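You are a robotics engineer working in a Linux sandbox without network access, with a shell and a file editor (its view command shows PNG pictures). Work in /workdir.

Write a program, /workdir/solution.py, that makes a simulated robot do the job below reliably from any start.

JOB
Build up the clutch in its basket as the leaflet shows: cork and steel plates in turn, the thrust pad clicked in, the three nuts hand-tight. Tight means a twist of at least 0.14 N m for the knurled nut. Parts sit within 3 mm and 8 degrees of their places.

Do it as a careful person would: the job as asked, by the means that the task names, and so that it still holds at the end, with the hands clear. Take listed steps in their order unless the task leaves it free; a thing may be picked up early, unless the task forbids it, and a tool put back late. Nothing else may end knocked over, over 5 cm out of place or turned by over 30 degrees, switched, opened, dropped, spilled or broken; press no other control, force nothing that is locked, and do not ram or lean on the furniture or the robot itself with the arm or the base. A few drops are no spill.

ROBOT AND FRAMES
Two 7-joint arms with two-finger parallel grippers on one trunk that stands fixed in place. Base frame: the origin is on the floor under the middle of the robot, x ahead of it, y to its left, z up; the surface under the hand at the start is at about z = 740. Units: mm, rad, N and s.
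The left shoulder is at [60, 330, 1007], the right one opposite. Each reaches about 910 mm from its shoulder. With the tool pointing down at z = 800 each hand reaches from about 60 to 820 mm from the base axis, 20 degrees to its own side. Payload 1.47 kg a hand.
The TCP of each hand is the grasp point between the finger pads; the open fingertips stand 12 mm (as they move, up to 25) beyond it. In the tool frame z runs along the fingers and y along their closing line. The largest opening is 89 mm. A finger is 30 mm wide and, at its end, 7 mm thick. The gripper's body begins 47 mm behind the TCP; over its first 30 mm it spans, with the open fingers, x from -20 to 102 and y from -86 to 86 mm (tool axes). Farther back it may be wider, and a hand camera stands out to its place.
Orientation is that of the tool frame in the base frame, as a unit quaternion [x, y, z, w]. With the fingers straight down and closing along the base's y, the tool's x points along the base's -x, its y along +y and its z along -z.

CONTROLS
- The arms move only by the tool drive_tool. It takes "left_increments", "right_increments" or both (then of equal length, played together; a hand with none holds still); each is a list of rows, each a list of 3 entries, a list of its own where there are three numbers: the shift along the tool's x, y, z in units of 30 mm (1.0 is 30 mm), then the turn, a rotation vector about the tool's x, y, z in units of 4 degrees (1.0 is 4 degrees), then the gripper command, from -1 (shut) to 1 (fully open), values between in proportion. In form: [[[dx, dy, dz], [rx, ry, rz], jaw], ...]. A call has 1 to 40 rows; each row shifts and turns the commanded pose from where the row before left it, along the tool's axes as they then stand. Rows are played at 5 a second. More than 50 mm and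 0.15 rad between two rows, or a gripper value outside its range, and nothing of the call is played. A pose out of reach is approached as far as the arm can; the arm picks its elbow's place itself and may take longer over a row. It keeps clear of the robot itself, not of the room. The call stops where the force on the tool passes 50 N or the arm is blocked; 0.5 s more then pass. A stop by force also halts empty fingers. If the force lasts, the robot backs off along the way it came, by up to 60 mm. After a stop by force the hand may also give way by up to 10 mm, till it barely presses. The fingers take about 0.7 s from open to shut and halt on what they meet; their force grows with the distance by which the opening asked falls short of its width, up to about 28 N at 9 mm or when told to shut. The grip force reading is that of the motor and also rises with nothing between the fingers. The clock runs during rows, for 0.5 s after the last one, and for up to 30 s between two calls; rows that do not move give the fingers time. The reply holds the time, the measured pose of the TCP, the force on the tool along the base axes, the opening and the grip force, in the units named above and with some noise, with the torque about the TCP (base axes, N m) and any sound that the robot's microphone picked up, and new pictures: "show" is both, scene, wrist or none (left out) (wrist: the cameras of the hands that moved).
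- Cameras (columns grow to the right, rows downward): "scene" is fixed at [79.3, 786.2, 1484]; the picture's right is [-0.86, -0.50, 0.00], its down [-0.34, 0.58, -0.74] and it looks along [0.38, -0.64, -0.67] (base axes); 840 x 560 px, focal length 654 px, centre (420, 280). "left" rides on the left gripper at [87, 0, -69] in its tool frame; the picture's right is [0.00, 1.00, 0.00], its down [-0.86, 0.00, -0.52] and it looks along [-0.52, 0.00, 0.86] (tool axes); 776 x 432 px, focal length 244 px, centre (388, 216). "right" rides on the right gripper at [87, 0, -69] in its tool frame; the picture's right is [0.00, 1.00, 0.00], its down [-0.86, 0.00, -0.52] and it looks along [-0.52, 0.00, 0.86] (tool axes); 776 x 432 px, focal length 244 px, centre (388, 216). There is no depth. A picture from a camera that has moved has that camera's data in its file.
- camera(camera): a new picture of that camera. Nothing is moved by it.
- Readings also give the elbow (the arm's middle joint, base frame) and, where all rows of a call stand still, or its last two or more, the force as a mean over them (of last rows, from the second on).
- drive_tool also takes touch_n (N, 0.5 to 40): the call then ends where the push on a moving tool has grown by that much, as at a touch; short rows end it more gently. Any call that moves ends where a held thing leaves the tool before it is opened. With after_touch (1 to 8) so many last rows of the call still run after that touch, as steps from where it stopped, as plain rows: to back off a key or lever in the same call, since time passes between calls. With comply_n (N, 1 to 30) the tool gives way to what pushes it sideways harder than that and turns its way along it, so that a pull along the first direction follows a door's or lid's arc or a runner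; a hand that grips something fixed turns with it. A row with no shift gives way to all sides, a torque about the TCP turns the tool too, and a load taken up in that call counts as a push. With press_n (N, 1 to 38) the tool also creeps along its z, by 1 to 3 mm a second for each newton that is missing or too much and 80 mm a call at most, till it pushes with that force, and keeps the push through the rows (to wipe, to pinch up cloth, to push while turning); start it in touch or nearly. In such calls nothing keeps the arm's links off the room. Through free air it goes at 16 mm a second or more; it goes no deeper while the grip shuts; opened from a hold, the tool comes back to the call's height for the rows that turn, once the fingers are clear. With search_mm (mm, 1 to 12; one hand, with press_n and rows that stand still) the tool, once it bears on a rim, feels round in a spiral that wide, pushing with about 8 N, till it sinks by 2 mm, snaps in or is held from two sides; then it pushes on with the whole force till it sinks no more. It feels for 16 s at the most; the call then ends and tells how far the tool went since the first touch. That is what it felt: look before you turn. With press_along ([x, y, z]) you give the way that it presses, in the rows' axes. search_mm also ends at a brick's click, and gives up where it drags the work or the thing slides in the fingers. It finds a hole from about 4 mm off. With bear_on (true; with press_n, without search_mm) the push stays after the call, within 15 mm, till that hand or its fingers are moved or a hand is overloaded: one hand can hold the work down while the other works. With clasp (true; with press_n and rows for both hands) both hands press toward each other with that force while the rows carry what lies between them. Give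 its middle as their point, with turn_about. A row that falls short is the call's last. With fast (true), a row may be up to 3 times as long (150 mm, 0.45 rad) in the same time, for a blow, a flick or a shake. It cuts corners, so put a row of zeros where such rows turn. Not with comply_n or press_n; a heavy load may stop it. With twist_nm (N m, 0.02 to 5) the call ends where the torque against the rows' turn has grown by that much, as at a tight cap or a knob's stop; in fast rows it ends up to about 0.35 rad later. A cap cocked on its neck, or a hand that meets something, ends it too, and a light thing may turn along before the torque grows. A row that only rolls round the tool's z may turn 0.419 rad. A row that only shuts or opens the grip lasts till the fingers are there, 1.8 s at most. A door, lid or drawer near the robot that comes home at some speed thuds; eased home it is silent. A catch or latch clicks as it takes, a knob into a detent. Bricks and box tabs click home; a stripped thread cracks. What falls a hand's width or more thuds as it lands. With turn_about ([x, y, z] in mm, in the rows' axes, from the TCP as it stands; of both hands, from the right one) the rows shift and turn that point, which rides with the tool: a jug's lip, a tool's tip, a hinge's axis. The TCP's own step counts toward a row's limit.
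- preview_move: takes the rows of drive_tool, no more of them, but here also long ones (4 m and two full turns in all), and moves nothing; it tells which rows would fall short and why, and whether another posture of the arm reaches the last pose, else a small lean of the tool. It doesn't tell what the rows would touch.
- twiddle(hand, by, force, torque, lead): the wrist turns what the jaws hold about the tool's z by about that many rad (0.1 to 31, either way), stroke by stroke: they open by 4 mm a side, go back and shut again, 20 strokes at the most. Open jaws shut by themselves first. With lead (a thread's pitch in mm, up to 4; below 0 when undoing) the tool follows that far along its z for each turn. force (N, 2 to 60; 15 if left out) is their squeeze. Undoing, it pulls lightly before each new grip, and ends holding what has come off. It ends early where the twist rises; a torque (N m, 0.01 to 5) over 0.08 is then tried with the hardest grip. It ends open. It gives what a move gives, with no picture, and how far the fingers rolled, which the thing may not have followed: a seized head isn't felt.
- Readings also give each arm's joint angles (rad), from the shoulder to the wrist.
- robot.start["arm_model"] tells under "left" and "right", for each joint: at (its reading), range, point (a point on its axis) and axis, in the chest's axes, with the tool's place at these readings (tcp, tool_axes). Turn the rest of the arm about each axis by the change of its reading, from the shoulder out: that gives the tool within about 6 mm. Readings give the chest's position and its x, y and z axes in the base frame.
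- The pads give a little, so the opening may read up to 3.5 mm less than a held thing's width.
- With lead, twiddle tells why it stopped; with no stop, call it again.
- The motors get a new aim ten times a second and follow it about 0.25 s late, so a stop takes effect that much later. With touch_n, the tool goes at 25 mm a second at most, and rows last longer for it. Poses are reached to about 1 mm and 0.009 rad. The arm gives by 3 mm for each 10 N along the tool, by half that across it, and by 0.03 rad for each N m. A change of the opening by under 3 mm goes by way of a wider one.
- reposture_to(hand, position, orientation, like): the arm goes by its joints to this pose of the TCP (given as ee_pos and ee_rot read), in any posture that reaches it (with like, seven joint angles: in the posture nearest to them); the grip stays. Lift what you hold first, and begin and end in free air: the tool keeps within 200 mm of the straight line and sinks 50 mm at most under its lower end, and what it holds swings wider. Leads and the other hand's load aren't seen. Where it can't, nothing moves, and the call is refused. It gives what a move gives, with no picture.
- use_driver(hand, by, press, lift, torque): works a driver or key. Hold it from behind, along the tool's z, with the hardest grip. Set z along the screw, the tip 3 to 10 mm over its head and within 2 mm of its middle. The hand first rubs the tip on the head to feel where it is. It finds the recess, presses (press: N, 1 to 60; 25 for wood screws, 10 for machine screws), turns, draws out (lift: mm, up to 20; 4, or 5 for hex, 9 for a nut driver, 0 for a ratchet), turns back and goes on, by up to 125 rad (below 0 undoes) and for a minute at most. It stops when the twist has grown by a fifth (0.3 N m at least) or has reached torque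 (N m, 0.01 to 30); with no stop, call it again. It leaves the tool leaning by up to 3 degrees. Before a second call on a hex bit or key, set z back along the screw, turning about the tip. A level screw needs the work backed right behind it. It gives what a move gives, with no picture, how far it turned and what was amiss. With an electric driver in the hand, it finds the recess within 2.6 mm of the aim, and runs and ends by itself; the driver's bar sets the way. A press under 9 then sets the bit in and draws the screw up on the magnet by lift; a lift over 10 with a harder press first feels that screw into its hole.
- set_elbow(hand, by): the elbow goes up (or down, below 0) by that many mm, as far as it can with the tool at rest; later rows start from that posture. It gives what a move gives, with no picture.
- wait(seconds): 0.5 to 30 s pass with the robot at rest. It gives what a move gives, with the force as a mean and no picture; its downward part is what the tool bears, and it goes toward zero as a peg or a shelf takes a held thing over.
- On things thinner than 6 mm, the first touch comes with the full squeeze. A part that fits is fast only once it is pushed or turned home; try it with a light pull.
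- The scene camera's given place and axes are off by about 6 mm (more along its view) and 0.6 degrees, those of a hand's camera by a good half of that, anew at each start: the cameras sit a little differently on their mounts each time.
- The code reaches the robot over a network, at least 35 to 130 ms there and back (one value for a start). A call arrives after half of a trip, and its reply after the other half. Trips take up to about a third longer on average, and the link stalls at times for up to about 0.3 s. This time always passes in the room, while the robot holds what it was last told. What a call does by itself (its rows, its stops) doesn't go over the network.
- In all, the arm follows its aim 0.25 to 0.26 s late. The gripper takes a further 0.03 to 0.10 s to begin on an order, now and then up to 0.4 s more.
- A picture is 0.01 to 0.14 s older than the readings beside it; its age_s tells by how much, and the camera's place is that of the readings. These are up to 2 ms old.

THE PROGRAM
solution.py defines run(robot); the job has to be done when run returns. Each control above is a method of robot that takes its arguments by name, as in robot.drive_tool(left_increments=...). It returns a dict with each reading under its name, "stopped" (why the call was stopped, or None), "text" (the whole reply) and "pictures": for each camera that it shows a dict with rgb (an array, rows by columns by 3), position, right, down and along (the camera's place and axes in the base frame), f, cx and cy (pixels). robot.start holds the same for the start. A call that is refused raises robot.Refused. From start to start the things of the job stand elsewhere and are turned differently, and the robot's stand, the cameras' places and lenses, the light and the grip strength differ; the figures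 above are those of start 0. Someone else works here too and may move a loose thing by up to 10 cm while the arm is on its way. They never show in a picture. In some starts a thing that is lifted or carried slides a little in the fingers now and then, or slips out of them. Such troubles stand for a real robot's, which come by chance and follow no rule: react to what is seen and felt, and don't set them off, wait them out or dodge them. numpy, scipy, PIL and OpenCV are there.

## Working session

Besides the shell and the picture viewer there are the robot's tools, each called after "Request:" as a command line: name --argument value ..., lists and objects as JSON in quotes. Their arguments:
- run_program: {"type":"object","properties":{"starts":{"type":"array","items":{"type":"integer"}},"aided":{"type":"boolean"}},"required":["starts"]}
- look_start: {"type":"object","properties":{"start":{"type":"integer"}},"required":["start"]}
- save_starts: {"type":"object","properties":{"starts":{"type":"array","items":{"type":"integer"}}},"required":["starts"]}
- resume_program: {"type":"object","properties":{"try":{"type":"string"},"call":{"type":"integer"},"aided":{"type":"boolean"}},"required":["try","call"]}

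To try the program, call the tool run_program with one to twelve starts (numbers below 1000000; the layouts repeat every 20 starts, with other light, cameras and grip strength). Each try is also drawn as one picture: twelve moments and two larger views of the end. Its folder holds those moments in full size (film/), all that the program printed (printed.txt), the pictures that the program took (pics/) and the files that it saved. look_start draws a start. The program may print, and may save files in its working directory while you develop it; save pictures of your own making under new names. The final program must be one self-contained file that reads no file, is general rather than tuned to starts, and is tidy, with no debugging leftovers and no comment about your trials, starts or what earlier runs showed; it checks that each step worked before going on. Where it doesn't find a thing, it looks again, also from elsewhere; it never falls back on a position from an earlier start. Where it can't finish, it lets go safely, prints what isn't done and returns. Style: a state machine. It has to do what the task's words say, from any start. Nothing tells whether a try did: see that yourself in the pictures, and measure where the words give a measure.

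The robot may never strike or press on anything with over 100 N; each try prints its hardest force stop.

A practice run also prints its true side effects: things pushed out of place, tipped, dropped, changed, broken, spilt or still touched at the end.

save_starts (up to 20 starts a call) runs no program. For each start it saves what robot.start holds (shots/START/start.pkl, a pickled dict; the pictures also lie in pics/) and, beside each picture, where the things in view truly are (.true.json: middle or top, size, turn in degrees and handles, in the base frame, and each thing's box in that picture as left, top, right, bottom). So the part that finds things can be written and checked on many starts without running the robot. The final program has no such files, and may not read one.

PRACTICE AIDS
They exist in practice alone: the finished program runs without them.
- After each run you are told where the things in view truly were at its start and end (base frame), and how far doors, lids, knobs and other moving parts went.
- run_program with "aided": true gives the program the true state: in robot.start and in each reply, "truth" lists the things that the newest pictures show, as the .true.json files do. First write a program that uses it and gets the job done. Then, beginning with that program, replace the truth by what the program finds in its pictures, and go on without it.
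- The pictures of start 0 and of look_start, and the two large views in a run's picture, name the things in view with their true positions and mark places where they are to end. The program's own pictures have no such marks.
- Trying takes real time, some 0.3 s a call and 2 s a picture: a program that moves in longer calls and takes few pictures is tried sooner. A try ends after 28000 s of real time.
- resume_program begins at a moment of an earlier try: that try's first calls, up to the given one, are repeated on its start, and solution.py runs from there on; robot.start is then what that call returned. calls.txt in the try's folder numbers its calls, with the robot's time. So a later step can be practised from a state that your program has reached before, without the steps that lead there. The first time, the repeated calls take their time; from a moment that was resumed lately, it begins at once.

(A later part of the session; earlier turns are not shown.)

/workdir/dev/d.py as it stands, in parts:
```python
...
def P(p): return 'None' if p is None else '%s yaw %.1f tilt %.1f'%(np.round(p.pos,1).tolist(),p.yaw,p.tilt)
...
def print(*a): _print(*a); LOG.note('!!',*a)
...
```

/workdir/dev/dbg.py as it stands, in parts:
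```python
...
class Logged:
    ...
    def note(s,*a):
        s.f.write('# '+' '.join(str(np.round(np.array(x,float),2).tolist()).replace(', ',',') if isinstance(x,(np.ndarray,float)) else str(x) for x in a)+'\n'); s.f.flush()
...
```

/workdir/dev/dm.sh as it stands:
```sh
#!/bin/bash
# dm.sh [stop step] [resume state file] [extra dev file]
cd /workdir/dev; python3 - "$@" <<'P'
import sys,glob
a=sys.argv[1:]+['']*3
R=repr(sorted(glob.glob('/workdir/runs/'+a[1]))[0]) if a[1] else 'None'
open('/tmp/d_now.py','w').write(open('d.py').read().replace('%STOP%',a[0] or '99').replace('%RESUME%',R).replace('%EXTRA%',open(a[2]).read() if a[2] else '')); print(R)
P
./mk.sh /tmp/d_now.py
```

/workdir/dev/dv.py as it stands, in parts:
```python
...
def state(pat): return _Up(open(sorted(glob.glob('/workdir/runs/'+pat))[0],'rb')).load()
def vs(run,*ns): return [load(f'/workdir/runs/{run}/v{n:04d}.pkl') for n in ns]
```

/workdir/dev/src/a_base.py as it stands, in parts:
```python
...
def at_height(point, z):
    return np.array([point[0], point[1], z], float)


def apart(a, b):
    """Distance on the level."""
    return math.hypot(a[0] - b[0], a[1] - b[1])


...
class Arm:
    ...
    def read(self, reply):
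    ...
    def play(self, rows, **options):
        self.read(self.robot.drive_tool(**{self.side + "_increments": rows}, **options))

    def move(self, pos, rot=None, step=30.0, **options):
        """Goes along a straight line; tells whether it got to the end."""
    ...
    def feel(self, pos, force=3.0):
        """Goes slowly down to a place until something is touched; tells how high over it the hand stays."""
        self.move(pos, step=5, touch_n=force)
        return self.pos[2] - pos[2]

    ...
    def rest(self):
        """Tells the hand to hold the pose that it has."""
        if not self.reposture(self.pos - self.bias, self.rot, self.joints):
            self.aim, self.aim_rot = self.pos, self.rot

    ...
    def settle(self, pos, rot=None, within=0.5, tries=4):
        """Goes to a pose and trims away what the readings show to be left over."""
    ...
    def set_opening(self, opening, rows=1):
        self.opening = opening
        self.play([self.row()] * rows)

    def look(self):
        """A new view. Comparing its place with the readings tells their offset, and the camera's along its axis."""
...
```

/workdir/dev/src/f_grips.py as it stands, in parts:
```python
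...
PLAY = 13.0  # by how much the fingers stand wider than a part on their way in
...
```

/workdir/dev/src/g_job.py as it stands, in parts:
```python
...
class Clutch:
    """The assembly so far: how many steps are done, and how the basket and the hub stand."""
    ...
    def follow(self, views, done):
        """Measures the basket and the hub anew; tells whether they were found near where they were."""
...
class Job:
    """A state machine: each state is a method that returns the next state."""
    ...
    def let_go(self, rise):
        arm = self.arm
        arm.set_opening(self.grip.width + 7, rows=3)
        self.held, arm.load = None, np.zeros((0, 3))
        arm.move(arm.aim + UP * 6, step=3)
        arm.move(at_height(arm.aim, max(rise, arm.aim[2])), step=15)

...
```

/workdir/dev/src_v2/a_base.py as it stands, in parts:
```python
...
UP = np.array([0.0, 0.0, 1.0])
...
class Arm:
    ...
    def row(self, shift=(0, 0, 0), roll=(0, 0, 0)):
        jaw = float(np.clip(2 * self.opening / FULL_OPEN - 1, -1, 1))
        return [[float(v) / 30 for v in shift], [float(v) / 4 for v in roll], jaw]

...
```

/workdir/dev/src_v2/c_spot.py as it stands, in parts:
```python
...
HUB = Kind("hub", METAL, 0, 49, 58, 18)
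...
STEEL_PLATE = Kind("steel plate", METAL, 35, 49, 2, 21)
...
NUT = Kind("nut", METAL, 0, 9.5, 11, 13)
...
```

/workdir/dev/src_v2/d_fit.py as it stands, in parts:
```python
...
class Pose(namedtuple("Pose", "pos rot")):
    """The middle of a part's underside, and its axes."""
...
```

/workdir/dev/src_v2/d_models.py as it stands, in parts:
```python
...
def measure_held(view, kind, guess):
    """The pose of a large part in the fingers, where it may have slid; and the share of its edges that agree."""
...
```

```bash
cd /workdir/dev; cat > xb.py <<'P'
if START in (45,46,53,43):
    _ch=Job.choose
    def choose(self):
        if self.clutch.done==2: self.clutch.done=14
        return _ch(self)
    Job.choose=choose
    _hn=Clutch.has_next
    Clutch.has_next=lambda s,v: True if s.next_kind is NUT else _hn(s,v)
    TMAX=900
if START in (65,66,73,85):
    TMAX=1000
    _ch=Job.choose; _carry=Job.carry; _fs=Job.free_spots; _grasp=Job.grasp; N={'n':0}
    VAR=[('full',0,None,0),('d3',3,None,0),('s2',0,2,0),('d3s2',3,2,0),('d3s3.5',3,3.5,0),('d6',6,None,0),('d6s3.5',6,3.5,0),('p10',0,None,10),('p20s4',0,4,20),('d1.5s1.2',1.5,1.2,0),('slow',3,-1,0)]
    VAR=VAR[(0,3,6,8)[(65,66,73,85).index(START)]:]+VAR[:(0,3,6,8)[(65,66,73,85).index(START)]]
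    def choose(self):
        if self.clutch.done==2: self.clutch.done=3
        if N.get('pos') is not None:
            self.part=min((p for p in self.room.parts if p.kind is STEEL_PLATE),key=lambda p:apart(p.pos,N['pos'])); return self.examine
        return _ch(self)
    def carry(self):
        return self.set_down if self.part.kind is STEEL_PLATE else _carry(self)
    def free_spots(self):
        if self.part.kind is STEEL_PLATE:
            s=[s.pos for s in self.stands if s.kind is HUB]; N['pos']=s[0]; return s
        return _fs(self)
    def grasp(self):
        arm,grip,kind,above=self.arm,self.grip,self.part.kind,self.arm.aim
        if not (kind is STEEL_PLATE and grip.grounded): return _grasp(self)
        if N['n']>=len(VAR): return None
        name,d,s,p=VAR[N['n']]; N['n']+=1
        arm.set_opening(grip.width+PLAY)
        arm.feel(grip.pos+UP*8); arm.settle(grip.pos+UP*8,within=1.2); arm.feel(grip.pos); arm.settle(grip.pos,within=0.7,tries=3)
        arm.feel(grip.pos-UP*4,force=2); z0=arm.pos[2]
        if d: arm.move(arm.aim-UP*d,step=2)
        if s==-1:
            for w in (21,17.5,14,10.5,0): arm.set_opening(w)
        elif p:
            arm.play([arm.row()]*5,press_n=p); arm.opening=0 if s is None else grip.width-s
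            arm.play([arm.row()]*8,press_n=p); arm.rest()
        else: arm.set_opening(0 if s is None else grip.width-s,rows=4)
        w0=arm.width; z1=arm.pos[2]
        arm.move(at_height(arm.aim,z0+3),step=2); w1=arm.width
        arm.move(at_height(arm.aim,z0+14),step=4); w2=arm.width
        v=arm.look(); ps,sh=measure_held(v,kind,Pose(self.pose.pos+UP*13,self.pose.rot))
        T=[t for t in (LOG.truth or []) if 'steel' in t['name']]; t=min(T,key=lambda t:apart(t['centre'],self.pose.pos)) if T else None
        LOG.note('VAR',name,'z',z0,z1,'w',w0,w1,w2,P(ps),sh,t and t['centre'])
        if w2>12:
            if s is not None and s>0:
                arm.set_opening(0,rows=3); LOG.note('VAR  then full',arm.width)
        arm.feel(at_height(arm.aim,z0+1.5),force=2)
        self.let_go(above[2])
        return self.choose
    Job.carry=carry; Job.free_spots=free_spots; Job.choose=choose; Job.grasp=grasp
P
./dm.sh 99 '' xb.py; python3 lint.py | grep -v "^unused [a-z]* in\|LOG"; cat > t3.py <<'P'
from dv import *
import re
for run in ('021_start24','021_start22','021_start27','021_start36'):
    L=open(f'/workdir/runs/{run}/log.txt').read().split('\n')
    for i,l in enumerate(L):
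        m=re.match(r'# == inspect step (\d+) call (\d+)',l)
        if not m: continue
        ns=[]
        for k in L[i+1:]:
            if k.startswith('# follow') or k.startswith('# =='): break
            if ' camera ' in k: ns.append(int(k.split()[0]))
        j=state(f'{run}/st{int(m[2]):04d}_inspect.pk'); c=j.clutch; b=c.basket; t=time.time()
        r=c.follow(vs(run,*ns),c.done+1)
        print(run[-2:],m[1],r,c.basket.pos.round(1),round(c.basket.yaw,1),c.hub and (c.hub.pos.round(1),round(c.hub.yaw,1)),'%.2fs'%(time.time()-t),'|',k[9:60])
        if int(m[1])>12 and run!='021_start24': break
P
python3 t3.py 2>&1 | cut -c1-200 | awk 'NR%2==1 || /False/' | head -70
```

```text
None
unused globals {'run', 'time'}
unused methods {'__init__', '__getattr__', 'persistent_id', 'persistent_load'}
undefined self. set()
long [1642, 1654, 1658, 1659, 1660, 1664, 1687, 1702, 1726, 1741, 1746, 1760, 1773]
24 0 True [550.5 170.3 752.2] 29.9 None 0.14s | True [550.4, 170.3, 752.2] yaw 29.9 tilt 0.0 None
24 2 True [552.9 171.6 752.2] 28.3 (array([552.9, 171.7, 789.3]), 27.5) 0.16s | False [550.5, 170.1, 752.2] yaw 29.8 tilt 0.0 [550.
24 2 True [552.8 171.8 752.2] 28.4 (array([552.7, 171.4, 789.1]), 28.0) 0.16s | False [550.5, 170.1, 752.2] yaw 29.8 tilt 0.0 [550.
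24 2 True [553.1 171.9 752.2] 28.4 (array([552.8, 171.4, 789.3]), 28.0) 0.17s | False [550.5, 170.1, 752.2] yaw 29.8 tilt 0.0 [550.
24 2 True [552.9 171.9 752.2] 28.4 (array([552.8, 171.4, 789.4]), 27.7) 0.17s | False [550.5, 170.4, 752.2] yaw 29.4 tilt 0.0 [550.
24 2 True [552.7 171.7 752.2] 28.4 (array([552.8, 171.5, 789.3]), 27.8) 0.17s | True [550.3, 170.4, 752.2] yaw 29.2 tilt 0.0 [550.1
24 4 True [552.7 171.6 752.2] 28.4 (array([552.5, 171.2, 789.4]), 28.5) 0.16s | True [550.3, 170.1, 752.2] yaw 28.7 tilt 0.0 [550.0
24 6 True [552.8 171.6 752.2] 28.4 (array([552.6, 171.3, 789.1]), 29.3) 0.14s | False [550.2, 170.2, 752.2] yaw 28.7 tilt 0.0 [550.
24 6 True [552.7 171.7 752.2] 28.4 (array([552.6, 171.4, 789.2]), 29.4) 0.14s | False [550.2, 170.2, 752.2] yaw 28.7 tilt 0.0 [550.
24 6 True [553.  171.7 752.2] 28.4 (array([552.9, 171.3, 789.1]), 29.7) 0.14s | False [550.2, 170.2, 752.2] yaw 28.7 tilt 0.0 [550.
24 7 True [552.9 171.6 752.2] 28.4 (array([552.9, 171.2, 789.1]), 28.7) 0.16s | False [550.4, 170.3, 752.2] yaw 28.8 tilt 0.0 [550.
24 7 True [552.9 171.7 752.2] 28.4 (array([552.9, 171.3, 789.2]), 28.7) 0.16s | False [550.4, 170.3, 752.2] yaw 28.8 tilt 0.0 [550.
24 7 True [552.9 171.7 752.2] 28.5 (array([552.7, 171.3, 789.1]), 28.8) 0.18s | True [550.4, 170.3, 752.2] yaw 28.9 tilt 0.0 [550.3
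24 8 True [552.7 171.6 752.2] 28.5 (array([552.5, 171.3, 789.2]), 29.0) 0.16s | False [550.4, 170.3, 752.2] yaw 28.9 tilt 0.0 [550.
24 8 True [552.8 171.7 752.2] 28.5 (array([552.7, 171.3, 788.7]), 28.8) 0.17s | False [550.4, 170.3, 752.2] yaw 28.9 tilt 0.0 [550.
24 8 True [552.8 171.6 752.2] 28.4 (array([552.7, 171.4, 789. ]), 29.0) 0.18s | False [550.4, 170.3, 752.2] yaw 28.9 tilt 0.0 [550.
24 8 True [552.7 171.8 752.2] 28.4 (array([552.6, 171.4, 789.1]), 29.0) 0.20s | False [550.4, 170.3, 752.2] yaw 28.9 tilt 0.0 [550.
24 9 True [552.8 171.9 752.2] 28.3 (array([552.7, 171.8, 789.3]), 26.3) 0.15s | False [550.2, 170.6, 752.2] yaw 29.1 tilt 0.0 [549.
24 9 True [552.7 171.6 752.2] 28.3 (array([552.6, 171.5, 789.2]), 26.4) 0.14s | False [550.3, 170.4, 752.2] yaw 29.0 tilt 0.0 [549.
24 9 True [552.8 171.6 752.2] 28.2 (array([552.6, 171.4, 789.1]), 26.4) 0.14s | False [550.5, 170.5, 752.2] yaw 29.0 tilt 0.0 [549.
24 10 True [553.  171.5 752.2] 28.6 (array([553.2, 171.2, 789.2]), 27.3) 0.16s | True [551.7, 171.4, 752.2] yaw 29.2 tilt 0.0 [552.2
24 12 True [553.1 171.7 752.2] 28.5 (array([552.9, 171.7, 789.3]), 28.5) 0.17s | True [551.6, 171.6, 752.2] yaw 29.1 tilt 0.0 [552.4
24 14 True [552.8 171.5 752.2] 28.4 (array([552.5, 171.6, 789.3]), 28.5) 0.14s | True [552.7, 171.4, 752.2] yaw 28.3 tilt 0.0 [552.5
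22 0 True [550.5 169.7 752.3] 30.0 None 0.13s | True [550.5, 169.7, 752.3] yaw 29.9 tilt 0.0 None
22 2 True [550.6 169.9 752.3] 30.0 (array([550.9, 169.6, 789.3]), 29.9) 0.16s | True [550.6, 169.9, 752.3] yaw 30.0 tilt 0.0 [550.9
22 4 True [550.8 170.  752.3] 29.8 (array([551. , 169.7, 789.1]), 30.0) 0.16s | True [550.8, 170.0, 752.3] yaw 29.9 tilt 0.0 [551.0
22 6 True [550.6 169.9 752.3] 30.1 (array([550.9, 169.6, 789.3]), 30.0) 0.16s | True [550.6, 169.9, 752.3] yaw 30.0 tilt 0.0 [550.9
22 8 True [550.6 169.7 752.3] 30.0 (array([550.9, 169.5, 789.4]), 30.0) 0.19s | True [550.6, 169.7, 752.3] yaw 29.9 tilt 0.0 [550.9
22 10 True [550.8 170.  752.3] 30.0 (array([550.9, 169.5, 789.3]), 29.1) 0.16s | True [550.8, 170.0, 752.3] yaw 30.0 tilt 0.0 [550.9
22 12 True [550.8 169.9 752.3] 30.0 (array([551. , 169.7, 789.5]), 29.1) 0.15s | True [550.8, 169.9, 752.3] yaw 30.0 tilt 0.0 [551.0
27 0 True [499.9  69.9 751.8] 30.2 None 0.14s | True [499.9, 69.9, 751.8] yaw 30.2 tilt 0.0 None
27 2 True [499.9  69.8 751.8] 30.1 (array([499.7,  69.6, 789.5]), 30.0) 0.17s | True [499.9, 69.8, 751.8] yaw 30.1 tilt 0.0 [499.7,
27 4 True [499.9  69.8 751.8] 30.1 (array([500. ,  70. , 789.6]), 30.8) 0.18s | True [499.9, 69.8, 751.8] yaw 30.1 tilt 0.0 [500.0,
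27 6 True [499.9  69.7 751.8] 30.1 (array([500.1,  69.8, 788.9]), 30.9) 0.17s | True [499.9, 69.7, 751.8] yaw 30.1 tilt 0.0 [500.1,
27 8 True [500.1  69.8 751.8] 30.2 (array([500.3,  70. , 789.2]), 31.0) 0.15s | True [500.1, 69.8, 751.8] yaw 30.2 tilt 0.0 [500.3,
36 0 True [449.3 170.2 752.3] 30.1 None 0.13s | True [449.3, 170.2, 752.3] yaw 30.1 tilt 0.0 None
36 2 True [449.4 170.1 752.3] 30.0 (array([449.6, 170.4, 789.3]), 29.9) 0.21s | True [449.4, 170.1, 752.3] yaw 30.0 tilt 0.0 [449.6
36 4 True [449.5 170.2 752.3] 30.0 (array([449.7, 170.3, 789.4]), 30.8) 0.16s | True [449.5, 170.2, 752.3] yaw 30.0 tilt 0.0 [449.7
36 6 True [449.3 170.  752.3] 30.0 (array([449.5, 170. , 789. ]), 30.7) 0.17s | True [449.3, 170.0, 752.3] yaw 30.1 tilt 0.0 [449.5
```

Request:
run_program --starts '[45,46,53,43,65,66,73,85]' --aided true

```text
start 45: the program ran to its end; ended at 598 s after 442 calls; force stops 0; side effects: none; picture: runs/022_start45/film.png
truly, at the start (base frame, mm): clutch basket middle [550.0, 70.0, 784.0], turned -90.0 degrees; thrust washer middle [608.0, 170.0, 762.0], turned -90.0 degrees; clutch hub middle [398.0, 70.0, 781.0], turned -70.0 degrees; cork plate middle [415.0, 260.0, 761.0], turned -60.0 degrees; steel plate middle [415.0, -120.0, 761.0], turned -78.0 degrees; cork plate middle [565.0, 260.0, 761.0], turned -63.0 degrees; steel plate middle [565.0, -120.0, 761.0], turned -107.0 degrees; cork plate middle [415.0, 400.0, 761.0], turned -57.0 degrees; steel plate middle [565.0, -260.0, 761.0], turned -40.0 degrees; cork plate middle [565.0, 400.0, 761.0], turned -61.0 degrees; pressure plate middle [415.0, -260.0, 769.0], turned -75.0 degrees; clutch spring middle [305.0, 187.0, 750.0], turned 117.0 degrees; clutch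 spring middle [576.0, -27.0, 762.0], turned 156.0 degrees; clutch spring middle [307.0, 304.0, 750.0], turned -134.0 degrees; thrust pad middle [641.0, 17.0, 759.0], turned -83.0 degrees; knurled nut middle [393.0, -37.0, 757.0], turned 72.0 degrees
truly, at the end (base frame, mm): clutch basket middle [550.0, 70.0, 784.0], turned -90.0 degrees; clutch hub middle [550.0, 70.0, 819.0], turned -90.0 degrees; cork plate middle [415.0, 260.0, 761.0], turned -60.0 degrees; steel plate middle [415.0, -120.0, 761.0], turned -78.0 degrees; cork plate middle [565.0, 260.0, 761.0], turned -63.0 degrees; steel plate middle [565.0, -120.0, 761.0], turned -107.0 degrees; cork plate middle [415.0, 400.0, 761.0], turned -57.0 degrees; steel plate middle [565.0, -260.0, 761.0], turned -40.0 degrees; cork plate middle [565.0, 400.0, 761.0], turned -61.0 degrees; pressure plate middle [415.0, -260.0, 769.0], turned -75.0 degrees; clutch spring middle [305.0, 187.0, 750.0], turned 117.0 degrees; clutch spring middle [576.0, -27.0, 762.0], turned 156.0 degrees; clutch spring middle [307.0, 304.0, 750.0], turned -134.0 degrees; knurled nut middle [393.0, -37.0, 757.0], turned 72.0 degrees; knurled nut middle [326.0, -77.0, 750.0], turned 99.0 degrees; knurled nut middle [526.0, -27.0, 757.0], turned 76.0 degrees
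Not fitted: nut, nut, nut

start 46: the program ran to its end; ended at 676 s after 499 calls; force stops 0; side effects: none; picture: runs/022_start46/film.png
truly, at the start (base frame, mm): clutch basket middle [500.0, 120.0, 784.0], turned -90.0 degrees; thrust washer middle [558.0, 220.0, 762.0], turned -90.0 degrees; clutch hub middle [348.0, 120.0, 781.0], turned -70.0 degrees; cork plate middle [365.0, 310.0, 761.0], turned -60.0 degrees; steel plate middle [365.0, -70.0, 761.0], turned -78.0 degrees; cork plate middle [515.0, 310.0, 761.0], turned -63.0 degrees; steel plate middle [515.0, -70.0, 761.0], turned -107.0 degrees; cork plate middle [365.0, 450.0, 761.0], turned -57.0 degrees; steel plate middle [515.0, -210.0, 761.0], turned -40.0 degrees; cork plate middle [515.0, 450.0, 761.0], turned -61.0 degrees; pressure plate middle [365.0, -210.0, 769.0], turned -75.0 degrees; clutch spring middle [436.0, 14.0, 762.0], turned -13.0 degrees; clutch spring middle [256.0, 232.0, 750.0], turned -98.0 degrees; clutch spring middle [458.0, 210.0, 762.0], turned 177.0 degrees; thrust pad middle [608.0, 52.0, 747.0], turned -172.0 degrees; knurled nut middle [254.0, 54.0, 745.0], turned -45.0 degrees
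truly, at the end (base frame, mm): clutch basket middle [500.0, 120.0, 784.0], turned -90.0 degrees; clutch hub middle [500.0, 120.0, 819.0], turned -90.0 degrees; cork plate middle [365.0, 310.0, 761.0], turned -60.0 degrees; steel plate middle [365.0, -70.0, 761.0], turned -78.0 degrees; cork plate middle [515.0, 310.0, 761.0], turned -63.0 degrees; steel plate middle [515.0, -70.0, 761.0], turned -107.0 degrees; cork plate middle [365.0, 450.0, 761.0], turned -57.0 degrees; steel plate middle [515.0, -210.0, 761.0], turned -40.0 degrees; cork plate middle [515.0, 450.0, 761.0], turned -61.0 degrees; pressure plate middle [365.0, -210.0, 769.0], turned -75.0 degrees; clutch spring middle [436.0, 14.0, 762.0], turned -13.0 degrees; clutch spring middle [256.0, 232.0, 750.0], turned -98.0 degrees; clutch spring middle [458.0, 210.0, 762.0], turned 177.0 degrees; thrust pad middle [608.0, 52.0, 747.0], turned -172.0 degrees; knurled nut middle [500.0, 141.0, 842.0], turned -55.0 degrees; knurled nut middle [482.0, 109.0, 842.0], turned -121.0 degrees
Trouble: the nut is not where it was seen
The clutch is built up.

start 53: the program ran to its end; ended at 663 s after 473 calls; force stops 0; side effects: none; picture: runs/022_start53/film.png
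truly, at the start (base frame, mm): clutch basket middle [500.0, 70.0, 784.0], turned -90.0 degrees; thrust washer middle [558.0, 170.0, 762.0], turned -90.0 degrees; clutch hub middle [348.0, 70.0, 781.0], turned -70.0 degrees; cork plate middle [365.0, 260.0, 761.0], turned -60.0 degrees; steel plate middle [365.0, -120.0, 761.0], turned -78.0 degrees; cork plate middle [515.0, 260.0, 761.0], turned -63.0 degrees; steel plate middle [515.0, -120.0, 761.0], turned -107.0 degrees; cork plate middle [365.0, 400.0, 761.0], turned -57.0 degrees; steel plate middle [515.0, -260.0, 761.0], turned -40.0 degrees; cork plate middle [515.0, 400.0, 761.0], turned -61.0 degrees; pressure plate middle [365.0, -260.0, 769.0], turned -75.0 degrees; clutch spring middle [255.0, 88.0, 750.0], turned -174.0 degrees; clutch spring middle [403.0, -40.0, 762.0], turned 2.0 degrees; clutch spring middle [265.0, 207.0, 750.0], turned -152.0 degrees; thrust pad middle [260.0, -142.0, 747.0], turned -100.0 degrees; knurled nut middle [273.0, -217.0, 745.0], turned 76.0 degrees
truly, at the end (base frame, mm): clutch basket middle [500.0, 70.0, 784.0], turned -90.0 degrees; clutch hub middle [502.0, 70.0, 822.0], turned -89.0 degrees; cork plate middle [365.0, 260.0, 761.0], turned -60.0 degrees; steel plate middle [365.0, -120.0, 761.0], turned -78.0 degrees; cork plate middle [515.0, 260.0, 761.0], turned -63.0 degrees; steel plate middle [515.0, -120.0, 761.0], turned -107.0 degrees; cork plate middle [365.0, 400.0, 761.0], turned -57.0 degrees; steel plate middle [515.0, -260.0, 761.0], turned -40.0 degrees; cork plate middle [515.0, 400.0, 761.0], turned -61.0 degrees; pressure plate middle [365.0, -260.0, 769.0], turned -75.0 degrees; clutch spring middle [255.0, 88.0, 750.0], turned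 -174.0 degrees; clutch spring middle [403.0, -40.0, 762.0], turned 2.0 degrees; clutch spring middle [265.0, 207.0, 750.0], turned -152.0 degrees; thrust pad middle [260.0, -142.0, 747.0], turned -100.0 degrees; knurled nut middle [272.0, -217.0, 745.0], turned 31.0 degrees; knurled nut middle [611.0, -126.0, 749.0], turned -99.0 degrees
Not fitted: nut, nut, nut

start 43: the program ran to its end; ended at 539 s after 419 calls; force stops 0; side effects: none; picture: runs/022_start43/film.png
truly, at the start (base frame, mm): clutch basket middle [500.0, 70.0, 784.0], turned -90.0 degrees; thrust washer middle [558.0, 170.0, 762.0], turned -90.0 degrees; clutch hub middle [293.0, 61.0, 781.0], turned -108.0 degrees; cork plate middle [365.0, 260.0, 761.0], turned -60.0 degrees; steel plate middle [365.0, -120.0, 761.0], turned -78.0 degrees; cork plate middle [515.0, 260.0, 761.0], turned -63.0 degrees; steel plate middle [515.0, -120.0, 761.0], turned -107.0 degrees; cork plate middle [365.0, 400.0, 761.0], turned -57.0 degrees; steel plate middle [515.0, -260.0, 761.0], turned -40.0 degrees; cork plate middle [515.0, 400.0, 761.0], turned -61.0 degrees; pressure plate middle [365.0, -260.0, 769.0], turned -75.0 degrees; clutch spring middle [269.0, 412.0, 750.0], turned 115.0 degrees; clutch spring middle [248.0, -59.0, 750.0], turned -81.0 degrees; clutch spring middle [393.0, 47.0, 762.0], turned 113.0 degrees; thrust pad middle [395.0, 80.0, 759.0], turned 159.0 degrees; knurled nut middle [272.0, -327.0, 745.0], turned 136.0 degrees
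truly, at the end (base frame, mm): clutch basket middle [500.0, 70.0, 784.0], turned -90.0 degrees; clutch hub middle [500.0, 70.0, 819.0], turned -90.0 degrees; cork plate middle [365.0, 260.0, 761.0], turned -60.0 degrees; steel plate middle [365.0, -120.0, 761.0], turned -78.0 degrees; cork plate middle [515.0, 260.0, 761.0], turned -63.0 degrees; steel plate middle [515.0, -120.0, 761.0], turned -107.0 degrees; cork plate middle [365.0, 400.0, 761.0], turned -57.0 degrees; steel plate middle [515.0, -260.0, 761.0], turned -40.0 degrees; cork plate middle [515.0, 400.0, 761.0], turned -61.0 degrees; pressure plate middle [365.0, -260.0, 769.0], turned -75.0 degrees; clutch spring middle [269.0, 412.0, 750.0], turned 115.0 degrees; knurled nut middle [272.0, -327.0, 745.0], turned 136.0 degrees; knurled nut middle [265.0, 214.0, 745.0], turned 15.0 degrees; knurled nut middle [607.0, -5.0, 745.0], turned 57.0 degrees; clutch parts board middle [440.0, 70.0, 750.0], turned -90.0 degrees
Not fitted: nut, nut, nut

start 65: the program ran to its end; ended at 655 s after 516 calls; force stops 2, the hardest at 50 N; side effects: none; picture: runs/022_start65/film.png
truly, at the start (base frame, mm): clutch basket middle [550.0, 70.0, 784.0], turned -90.0 degrees; thrust washer middle [608.0, 170.0, 762.0], turned -90.0 degrees; clutch hub middle [398.0, 70.0, 781.0], turned -70.0 degrees; cork plate middle [415.0, 260.0, 761.0], turned -60.0 degrees; steel plate middle [415.0, -120.0, 761.0], turned -78.0 degrees; cork plate middle [565.0, 260.0, 761.0], turned -63.0 degrees; steel plate middle [565.0, -120.0, 761.0], turned -107.0 degrees; cork plate middle [415.0, 400.0, 761.0], turned -57.0 degrees; steel plate middle [565.0, -260.0, 761.0], turned -40.0 degrees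; cork plate middle [565.0, 400.0, 761.0], turned -61.0 degrees; pressure plate middle [415.0, -260.0, 769.0], turned -75.0 degrees; clutch spring middle [305.0, 187.0, 750.0], turned 117.0 degrees; clutch spring middle [576.0, -27.0, 762.0], turned 156.0 degrees; clutch spring middle [307.0, 304.0, 750.0], turned -134.0 degrees; thrust pad middle [641.0, 17.0, 759.0], turned -83.0 degrees; knurled nut middle [393.0, -37.0, 757.0], turned 72.0 degrees
truly, at the end (base frame, mm): clutch basket middle [550.0, 70.0, 784.0], turned -90.0 degrees; clutch hub middle [550.0, 70.0, 819.0], turned -90.0 degrees; cork plate middle [415.0, 260.0, 761.0], turned -60.0 degrees; steel plate middle [396.0, 70.0, 753.0], turned -59.0 degrees; cork plate middle [565.0, 260.0, 761.0], turned -63.0 degrees; steel plate middle [565.0, -120.0, 761.0], turned -107.0 degrees; cork plate middle [415.0, 400.0, 761.0], turned -57.0 degrees; steel plate middle [565.0, -260.0, 761.0], turned -40.0 degrees; pressure plate middle [415.0, -260.0, 769.0], turned -75.0 degrees; clutch spring middle [305.0, 187.0, 750.0], turned 117.0 degrees; clutch spring middle [576.0, -27.0, 762.0], turned 156.0 degrees; clutch spring middle [307.0, 304.0, 750.0], turned -134.0 degrees; thrust pad middle [641.0, 17.0, 759.0], turned -83.0 degrees; knurled nut middle [393.0, -37.0, 757.0], turned 72.0 degrees; knurled nut middle [320.0, -72.0, 745.0], turned 103.0 degrees; knurled nut middle [526.0, -27.0, 757.0], turned 76.0 degrees
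Trouble: the steel plate is not where it was seen
Not fitted: steel plate, cork plate, steel plate, cork plate, steel plate, cork plate, pressure plate, thrust pad, spring, spring, spring, nut, nut, nut

start 66: the program ran to its end; ended at 600 s after 468 calls; force stops 1, the hardest at 50 N; side effects: none; picture: runs/022_start66/film.png
truly, at the start (base frame, mm): clutch basket middle [500.0, 120.0, 784.0], turned -90.0 degrees; thrust washer middle [558.0, 220.0, 762.0], turned -90.0 degrees; clutch hub middle [348.0, 120.0, 781.0], turned -70.0 degrees; cork plate middle [365.0, 310.0, 761.0], turned -60.0 degrees; steel plate middle [365.0, -70.0, 761.0], turned -78.0 degrees; cork plate middle [515.0, 310.0, 761.0], turned -63.0 degrees; steel plate middle [515.0, -70.0, 761.0], turned -107.0 degrees; cork plate middle [365.0, 450.0, 761.0], turned -57.0 degrees; steel plate middle [515.0, -210.0, 761.0], turned -40.0 degrees; cork plate middle [515.0, 450.0, 761.0], turned -61.0 degrees; pressure plate middle [365.0, -210.0, 769.0], turned -75.0 degrees; clutch spring middle [436.0, 14.0, 762.0], turned -13.0 degrees; clutch spring middle [256.0, 232.0, 750.0], turned -98.0 degrees; clutch spring middle [458.0, 210.0, 762.0], turned 177.0 degrees; thrust pad middle [608.0, 52.0, 747.0], turned -172.0 degrees; knurled nut middle [254.0, 54.0, 745.0], turned -45.0 degrees
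truly, at the end (base frame, mm): clutch basket middle [500.0, 120.0, 784.0], turned -90.0 degrees; clutch hub middle [500.0, 120.0, 819.0], turned -90.0 degrees; cork plate middle [365.0, 310.0, 761.0], turned -60.0 degrees; steel plate middle [352.0, 114.0, 753.0], turned -67.0 degrees; cork plate middle [515.0, 310.0, 761.0], turned -63.0 degrees; steel plate middle [515.0, -70.0, 761.0], turned -107.0 degrees; cork plate middle [365.0, 450.0, 761.0], turned -57.0 degrees; steel plate middle [515.0, -210.0, 761.0], turned -40.0 degrees; cork plate middle [515.0, 450.0, 761.0], turned -61.0 degrees; pressure plate middle [365.0, -210.0, 769.0], turned -75.0 degrees; clutch spring middle [436.0, 14.0, 762.0], turned -13.0 degrees; clutch spring middle [256.0, 232.0, 750.0], turned -98.0 degrees; clutch spring middle [458.0, 210.0, 762.0], turned 177.0 degrees; thrust pad middle [608.0, 52.0, 747.0], turned -172.0 degrees; knurled nut middle [254.0, 54.0, 745.0], turned -45.0 degrees; knurled nut middle [528.0, 13.0, 757.0], turned -180.0 degrees
Not fitted: steel plate, cork plate, steel plate, cork plate, steel plate, cork plate, pressure plate, thrust pad, spring, spring, spring, nut, nut, nut

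start 73: the program ran to its end; ended at 642 s after 483 calls; force stops 1, the hardest at 50 N; side effects: none; picture: runs/022_start73/film.png
truly, at the start (base frame, mm): clutch basket middle [500.0, 70.0, 784.0], turned -90.0 degrees; thrust washer middle [558.0, 170.0, 762.0], turned -90.0 degrees; clutch hub middle [348.0, 70.0, 781.0], turned -70.0 degrees; cork plate middle [365.0, 260.0, 761.0], turned -60.0 degrees; steel plate middle [365.0, -120.0, 761.0], turned -78.0 degrees; cork plate middle [515.0, 260.0, 761.0], turned -63.0 degrees; steel plate middle [515.0, -120.0, 761.0], turned -107.0 degrees; cork plate middle [365.0, 400.0, 761.0], turned -57.0 degrees; steel plate middle [515.0, -260.0, 761.0], turned -40.0 degrees; cork plate middle [515.0, 400.0, 761.0], turned -61.0 degrees; pressure plate middle [365.0, -260.0, 769.0], turned -75.0 degrees; clutch spring middle [255.0, 88.0, 750.0], turned -174.0 degrees; clutch spring middle [403.0, -40.0, 762.0], turned 2.0 degrees; clutch spring middle [265.0, 207.0, 750.0], turned -152.0 degrees; thrust pad middle [260.0, -142.0, 747.0], turned -100.0 degrees; knurled nut middle [273.0, -217.0, 745.0], turned 76.0 degrees
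truly, at the end (base frame, mm): clutch basket middle [500.0, 70.0, 784.0], turned -90.0 degrees; clutch hub middle [500.0, 70.0, 819.0], turned -90.0 degrees; cork plate middle [365.0, 260.0, 761.0], turned -60.0 degrees; steel plate middle [346.0, 66.0, 753.0], turned -66.0 degrees; cork plate middle [515.0, 260.0, 761.0], turned -63.0 degrees; steel plate middle [515.0, -120.0, 761.0], turned -107.0 degrees; cork plate middle [365.0, 400.0, 761.0], turned -57.0 degrees; steel plate middle [515.0, -260.0, 761.0], turned -40.0 degrees; cork plate middle [515.0, 400.0, 761.0], turned -61.0 degrees; pressure plate middle [365.0, -260.0, 769.0], turned -75.0 degrees; clutch spring middle [255.0, 88.0, 750.0], turned -174.0 degrees; clutch spring middle [403.0, -40.0, 762.0], turned 2.0 degrees; clutch spring middle [265.0, 207.0, 750.0], turned -152.0 degrees; thrust pad middle [260.0, -142.0, 747.0], turned -100.0 degrees; knurled nut middle [273.0, -217.0, 745.0], turned 76.0 degrees; knurled nut middle [611.0, -126.0, 749.0], turned -99.0 degrees
Not fitted: steel plate, cork plate, steel plate, cork plate, steel plate, cork plate, pressure plate, thrust pad, spring, spring, spring, nut, nut, nut

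start 85: the program ran to its end; ended at 663 s after 538 calls; force stops 1, the hardest at 50 N; side effects: none; picture: runs/022_start85/film.png
truly, at the start (base frame, mm): clutch basket middle [550.0, 70.0, 784.0], turned -90.0 degrees; thrust washer middle [608.0, 170.0, 762.0], turned -90.0 degrees; clutch hub middle [398.0, 70.0, 781.0], turned -70.0 degrees; cork plate middle [415.0, 260.0, 761.0], turned -60.0 degrees; steel plate middle [415.0, -120.0, 761.0], turned -78.0 degrees; cork plate middle [565.0, 260.0, 761.0], turned -63.0 degrees; steel plate middle [565.0, -120.0, 761.0], turned -107.0 degrees; cork plate middle [415.0, 400.0, 761.0], turned -57.0 degrees; steel plate middle [565.0, -260.0, 761.0], turned -40.0 degrees; cork plate middle [565.0, 400.0, 761.0], turned -61.0 degrees; pressure plate middle [415.0, -260.0, 769.0], turned -75.0 degrees; clutch spring middle [305.0, 187.0, 750.0], turned 117.0 degrees; clutch spring middle [576.0, -27.0, 762.0], turned 156.0 degrees; clutch spring middle [307.0, 304.0, 750.0], turned -134.0 degrees; thrust pad middle [641.0, 17.0, 759.0], turned -83.0 degrees; knurled nut middle [393.0, -37.0, 757.0], turned 72.0 degrees
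truly, at the end (base frame, mm): clutch basket middle [550.0, 70.0, 784.0], turned -90.0 degrees; clutch hub middle [550.0, 70.0, 819.0], turned -90.0 degrees; cork plate middle [415.0, 260.0, 761.0], turned -60.0 degrees; steel plate middle [420.0, 67.0, 753.0], turned -63.0 degrees; cork plate middle [565.0, 260.0, 761.0], turned -63.0 degrees; steel plate middle [565.0, -120.0, 761.0], turned -107.0 degrees; cork plate middle [415.0, 400.0, 761.0], turned -57.0 degrees; steel plate middle [565.0, -260.0, 761.0], turned -40.0 degrees; cork plate middle [565.0, 400.0, 761.0], turned -61.0 degrees; pressure plate middle [415.0, -260.0, 769.0], turned -75.0 degrees; clutch spring middle [305.0, 187.0, 750.0], turned 117.0 degrees; clutch spring middle [576.0, -27.0, 762.0], turned 156.0 degrees; clutch spring middle [307.0, 304.0, 750.0], turned -134.0 degrees; knurled nut middle [393.0, -37.0, 757.0], turned 72.0 degrees; knurled nut middle [320.0, -72.0, 745.0], turned 103.0 degrees; knurled nut middle [526.0, -27.0, 757.0], turned 76.0 degrees
Trouble: the steel plate is not where it was seen
Not fitted: steel plate, cork plate, steel plate, cork plate, steel plate, cork plate, pressure plate, thrust pad, spring, spring, spring, nut, nut, nut
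```

```bash
cd /workdir/dev; for s in 65 66 73 85; do echo "--- $s"; grep "VAR\|!!" ../runs/022_start$s/log.txt | cut -c1-200; done; for s in 45 53 43; do echo "--- $s"; grep "!!" ../runs/022_start$s/log.txt | cut -c1-200;  tail -4 ../runs/022_start$s/log.txt | cut -c1-200; done
```

```text
--- 65
# VAR full z 777.56 778.66 w 0.0 0.0 0.0 [398.4, 71.7, 766.6] yaw -1.0 tilt 0.2 0.0 [399.0, 71.0, 753.0]
# VAR d3 z 777.65 778.55 w 0.0 0.0 0.0 [402.6, 69.8, 762.6] yaw -0.8 tilt 6.0 0.15 [402.0, 70.0, 753.0]
# VAR s2 z 777.46 778.96 w 15.4 15.4 15.4 [404.0, 69.6, 764.9] yaw 60.9 tilt 3.9 0.15 [402.0, 70.0, 753.0]
# VAR  then full 0.1
# VAR d3s2 z 777.53 778.53 w 15.5 14.7 14.7 [406.1, 68.4, 765.0] yaw 1.0 tilt 6.2 0.16 [404.0, 70.0, 753.0]
# VAR  then full 0.1
# VAR d3s3.5 z 777.72 779.12 w 13.9 13.6 13.6 [394.8, 70.1, 766.1] yaw 19.8 tilt 1.0 0.12 [393.0, 70.0, 753.0]
# VAR  then full 0.0
# VAR d6 z 777.52 778.52 w 0.0 0.0 0.0 [395.2, 70.0, 763.3] yaw -6.1 tilt 4.0 0.0 [395.0, 71.0, 753.0]
# VAR d6s3.5 z 777.33 778.83 w 15.2 13.2 13.2 [367.4, 130.5, 826.4] yaw 60.2 tilt 4.5 0.2 [399.0, 70.0, 753.0]
# VAR  then full 0.0
# VAR p10 z 777.53 778.63 w 0.0 0.0 0.0 [396.6, 69.1, 761.4] yaw 61.5 tilt 5.5 0.11 [395.0, 70.0, 753.0]
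# VAR p20s4 z 777.43 779.53 w 13.2 13.2 13.2 [395.3, 69.6, 764.6] yaw 61.2 tilt 1.5 0.0 [396.0, 69.0, 753.0]
# VAR  then full 0.0
# VAR d1.5s1.2 z 777.54 778.74 w 15.8 15.6 15.6 [372.9, 28.6, 803.4] yaw 6.3 tilt 6.5 0.2 [389.0, 70.0, 753.0]
# VAR  then full 0.0
# VAR slow z 777.63 778.43 w 0.1 0.1 0.1 [384.9, 74.1, 761.2] yaw 41.4 tilt 4.3 0.45 [390.0, 70.0, 753.0]
# !! Trouble: the steel plate is not where it was seen
# !! Not fitted: steel plate, cork plate, steel plate, cork plate, steel plate, cork plate, pressure plate, thrust pad, spring, spring, spring, nut, nut, nut
--- 66
# VAR d3s2 z 777.4 778.2 w 16.2 15.5 15.5 [317.7, 174.3, 826.6] yaw 123.1 tilt 6.3 0.16 [348.0, 118.0, 753.0]
# VAR  then full 0.2
# VAR d3s3.5 z 777.51 778.81 w 12.2 13.9 13.9 [349.7, 118.8, 758.3] yaw 0.5 tilt 8.8 0.24 [350.0, 118.0, 753.0]
# VAR  then full 0.0
# VAR d6 z 777.32 778.72 w 0.0 0.0 0.0 [350.4, 116.5, 764.9] yaw -0.3 tilt 8.6 0.09 [350.0, 117.0, 753.0]
# VAR d6s3.5 z 777.44 778.84 w 14.5 13.5 13.5 [350.3, 116.8, 762.5] yaw 1.2 tilt 3.0 0.14 [351.0, 117.0, 753.0]
# VAR  then full 0.0
# VAR p10 z 777.43 778.63 w 0.0 0.0 0.0 [353.8, 115.7, 751.8] yaw -4.3 tilt 0.4 0.94 [354.0, 116.0, 753.0]
# VAR p20s4 z 777.53 779.23 w 13.5 13.5 13.5 [337.1, 160.0, 809.9] yaw 53.3 tilt 7.3 0.11 [356.0, 115.0, 753.0]
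# VAR  then full 0.2
# VAR d1.5s1.2 z 777.66 778.36 w 16.4 16.0 16.0 [333.6, 165.8, 813.9] yaw 47.0 tilt 7.7 0.14 [354.0, 116.0, 753.0]
# VAR  then full 0.1
# VAR slow z 777.47 778.37 w 0.2 0.2 0.2 [328.0, 175.0, 828.1] yaw 132.7 tilt 3.8 0.16 [356.0, 115.0, 753.0]
# VAR full z 777.59 778.29 w 0.1 0.1 0.1 [356.6, 114.4, 765.0] yaw -5.6 tilt 0.0 0.0 [357.0, 114.0, 753.0]
# VAR d3 z 777.58 778.38 w 0.1 0.4 0.4 [340.2, 165.0, 815.0] yaw 69.8 tilt 6.9 0.15 [361.0, 114.0, 753.0]
# VAR s2 z 777.59 778.69 w 15.1 15.1 15.1 [341.2, 167.9, 822.0] yaw 129.0 tilt 5.8 0.12 [362.0, 113.0, 753.0]
# VAR  then full 0.0
# !! Not fitted: steel plate, cork plate, steel plate, cork plate, steel plate, cork plate, pressure plate, thrust pad, spring, spring, spring, nut, nut, nut
--- 73
# VAR d6s3.5 z 777.79 778.99 w 13.3 13.7 13.7 [346.5, 69.5, 766.1] yaw -3.0 tilt 3.3 0.0 [348.0, 70.0, 753.0]
# VAR  then full 0.1
# VAR p10 z 777.61 779.31 w 0.0 0.0 0.0 [321.1, 126.7, 821.7] yaw 81.3 tilt 4.8 0.12 [348.0, 69.0, 753.0]
# VAR p20s4 z 777.48 779.08 w 12.4 13.2 13.2 [349.8, 67.8, 759.5] yaw 36.9 tilt 13.7 0.41 [351.0, 68.0, 753.0]
# VAR  then full 0.0
# VAR d1.5s1.2 z 777.69 778.29 w 16.2 15.5 15.5 [312.7, 129.0, 824.6] yaw 66.5 tilt 4.6 0.15 [341.0, 68.0, 753.0]
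# VAR  then full 0.0
# VAR slow z 777.6 778.3 w 0.1 0.1 0.1 [333.9, 67.6, 762.2] yaw 58.5 tilt 7.1 0.14 [335.0, 69.0, 753.0]
# VAR full z 777.71 778.81 w 0.0 0.0 0.0 [340.1, 68.3, 765.4] yaw -2.8 tilt 0.0 0.0 [340.0, 68.0, 753.0]
# VAR d3 z 777.61 778.41 w 0.0 0.0 0.0 [340.8, 67.8, 765.4] yaw 56.9 tilt 0.0 0.0 [341.0, 68.0, 753.0]
# VAR s2 z 777.61 779.01 w 15.1 15.1 15.1 [340.7, 69.1, 760.4] yaw 7.6 tilt 6.0 0.12 [341.0, 68.0, 753.0]
# VAR  then full 0.2
# VAR d3s2 z 777.82 779.02 w 15.2 15.2 15.2 [342.3, 65.7, 764.5] yaw 58.4 tilt 4.9 0.0 [341.0, 68.0, 753.0]
# VAR  then full 0.0
# VAR d3s3.5 z 777.62 779.32 w 12.9 13.1 13.1 [313.7, 131.7, 827.5] yaw 115.7 tilt 4.6 0.13 [341.0, 68.0, 753.0]
# VAR  then full 0.1
# VAR d6 z 777.51 778.51 w 0.0 0.0 0.0 [340.5, 67.5, 765.4] yaw 55.5 tilt 0.0 0.0 [342.0, 66.0, 753.0]
# !! Not fitted: steel plate, cork plate, steel plate, cork plate, steel plate, cork plate, pressure plate, thrust pad, spring, spring, spring, nut, nut, nut
--- 85
# VAR p20s4 z 777.43 779.23 w 13.4 12.6 12.6 [397.7, 69.2, 763.8] yaw 61.3 tilt 1.6 0.17 [399.0, 68.0, 753.0]
# VAR  then full 0.1
# VAR d1.5s1.2 z 777.73 778.23 w 16.5 16.2 16.2 [369.8, 134.1, 832.2] yaw 149.8 tilt 6.6 0.21 [399.0, 68.0, 753.0]
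# VAR  then full 0.1
# VAR slow z 777.52 778.52 w 0.0 0.0 0.0 [374.9, 124.5, 815.7] yaw 127.2 tilt 3.6 0.19 [400.0, 68.0, 753.0]
# VAR full z 777.52 778.42 w 0.0 0.0 0.0 [401.0, 68.7, 765.8] yaw -1.0 tilt 1.9 0.16 [402.0, 68.0, 753.0]
# VAR d3 z 777.63 778.53 w 0.4 0.4 0.4 [400.5, 69.1, 764.8] yaw 46.8 tilt 4.2 0.13 [403.0, 67.0, 753.0]
# VAR s2 z 777.32 778.92 w 15.5 15.5 15.5 [401.5, 68.4, 767.9] yaw -0.6 tilt 3.3 0.13 [403.0, 68.0, 753.0]
# VAR  then full 0.0
# VAR d3s2 z 777.51 778.91 w 14.0 15.0 15.0 [403.4, 69.1, 767.6] yaw 0.1 tilt 0.5 0.15 [403.0, 68.0, 753.0]
# VAR  then full 0.0
# VAR d3s3.5 z 777.8 778.9 w 14.3 13.4 13.4 [403.7, 68.5, 766.4] yaw -1.4 tilt 1.4 0.16 [404.0, 68.0, 753.0]
# VAR  then full 0.0
# VAR d6 z 777.48 778.38 w 0.1 0.1 0.1 [405.6, 70.5, 771.3] yaw 52.3 tilt 10.6 0.17 [409.0, 68.0, 753.0]
# !! Trouble: the steel plate is not where it was seen
# VAR d6s3.5 z 777.39 778.99 w 11.0 13.3 13.3 [419.7, 68.8, 765.9] yaw 51.6 tilt 1.7 0.0 [421.0, 68.0, 753.0]
# VAR  then full 0.0
# VAR p10 z 777.8 778.6 w 0.1 0.1 0.1 [421.0, 66.7, 764.0] yaw -1.2 tilt 4.8 0.12 [422.0, 67.0, 753.0]
# !! Not fitted: steel plate, cork plate, steel plate, cork plate, steel plate, cork plate, pressure plate, thrust pad, spring, spring, spring, nut, nut, nut
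--- 45
# !! Not fitted: nut, nut, nut
441 drv {left: 2} t595.9 p[335.1,-75.9,815.6] ypr[0.0,-0.2,-0.1] f[-0.3,0.1,-0.3] w25.5
# == withdraw step 14 call 441 
442 reposture_to {hand: left} t598.1 p[279.7,400.0,999.8] ypr[37.5,-0.1,-0.3] f[0.1,-0.2,0.5] w25.5
# !! Not fitted: nut, nut, nut
--- 53
# !! Not fitted: nut, nut, nut
472 drv {left: 2} t660.2 p[602.8,17.1,815.5] ypr[90.0,-25.8,-0.2] f[-0.7,-0.6,0.6] w25.6
# == withdraw step 14 call 472 
473 reposture_to {hand: left} t663.3 p[280.1,400.2,999.9] ypr[37.8,-0.1,-0.1] f[-0.1,-0.1,-0.4] w25.6
# !! Not fitted: nut, nut, nut
--- 43
# !! Not fitted: nut, nut, nut
418 drv {left: 3} t535.6 p[264.7,208.2,815.1] ypr[90.2,-12.1,0.1] f[0.1,0.0,-0.6] w25.6
# == withdraw step 14 call 418 
419 reposture_to {hand: left} t538.7 p[280.2,400.0,999.8] ypr[37.4,-0.1,0.0] f[0.0,-0.4,0.2] w25.6
# !! Not fitted: nut, nut, nut
```

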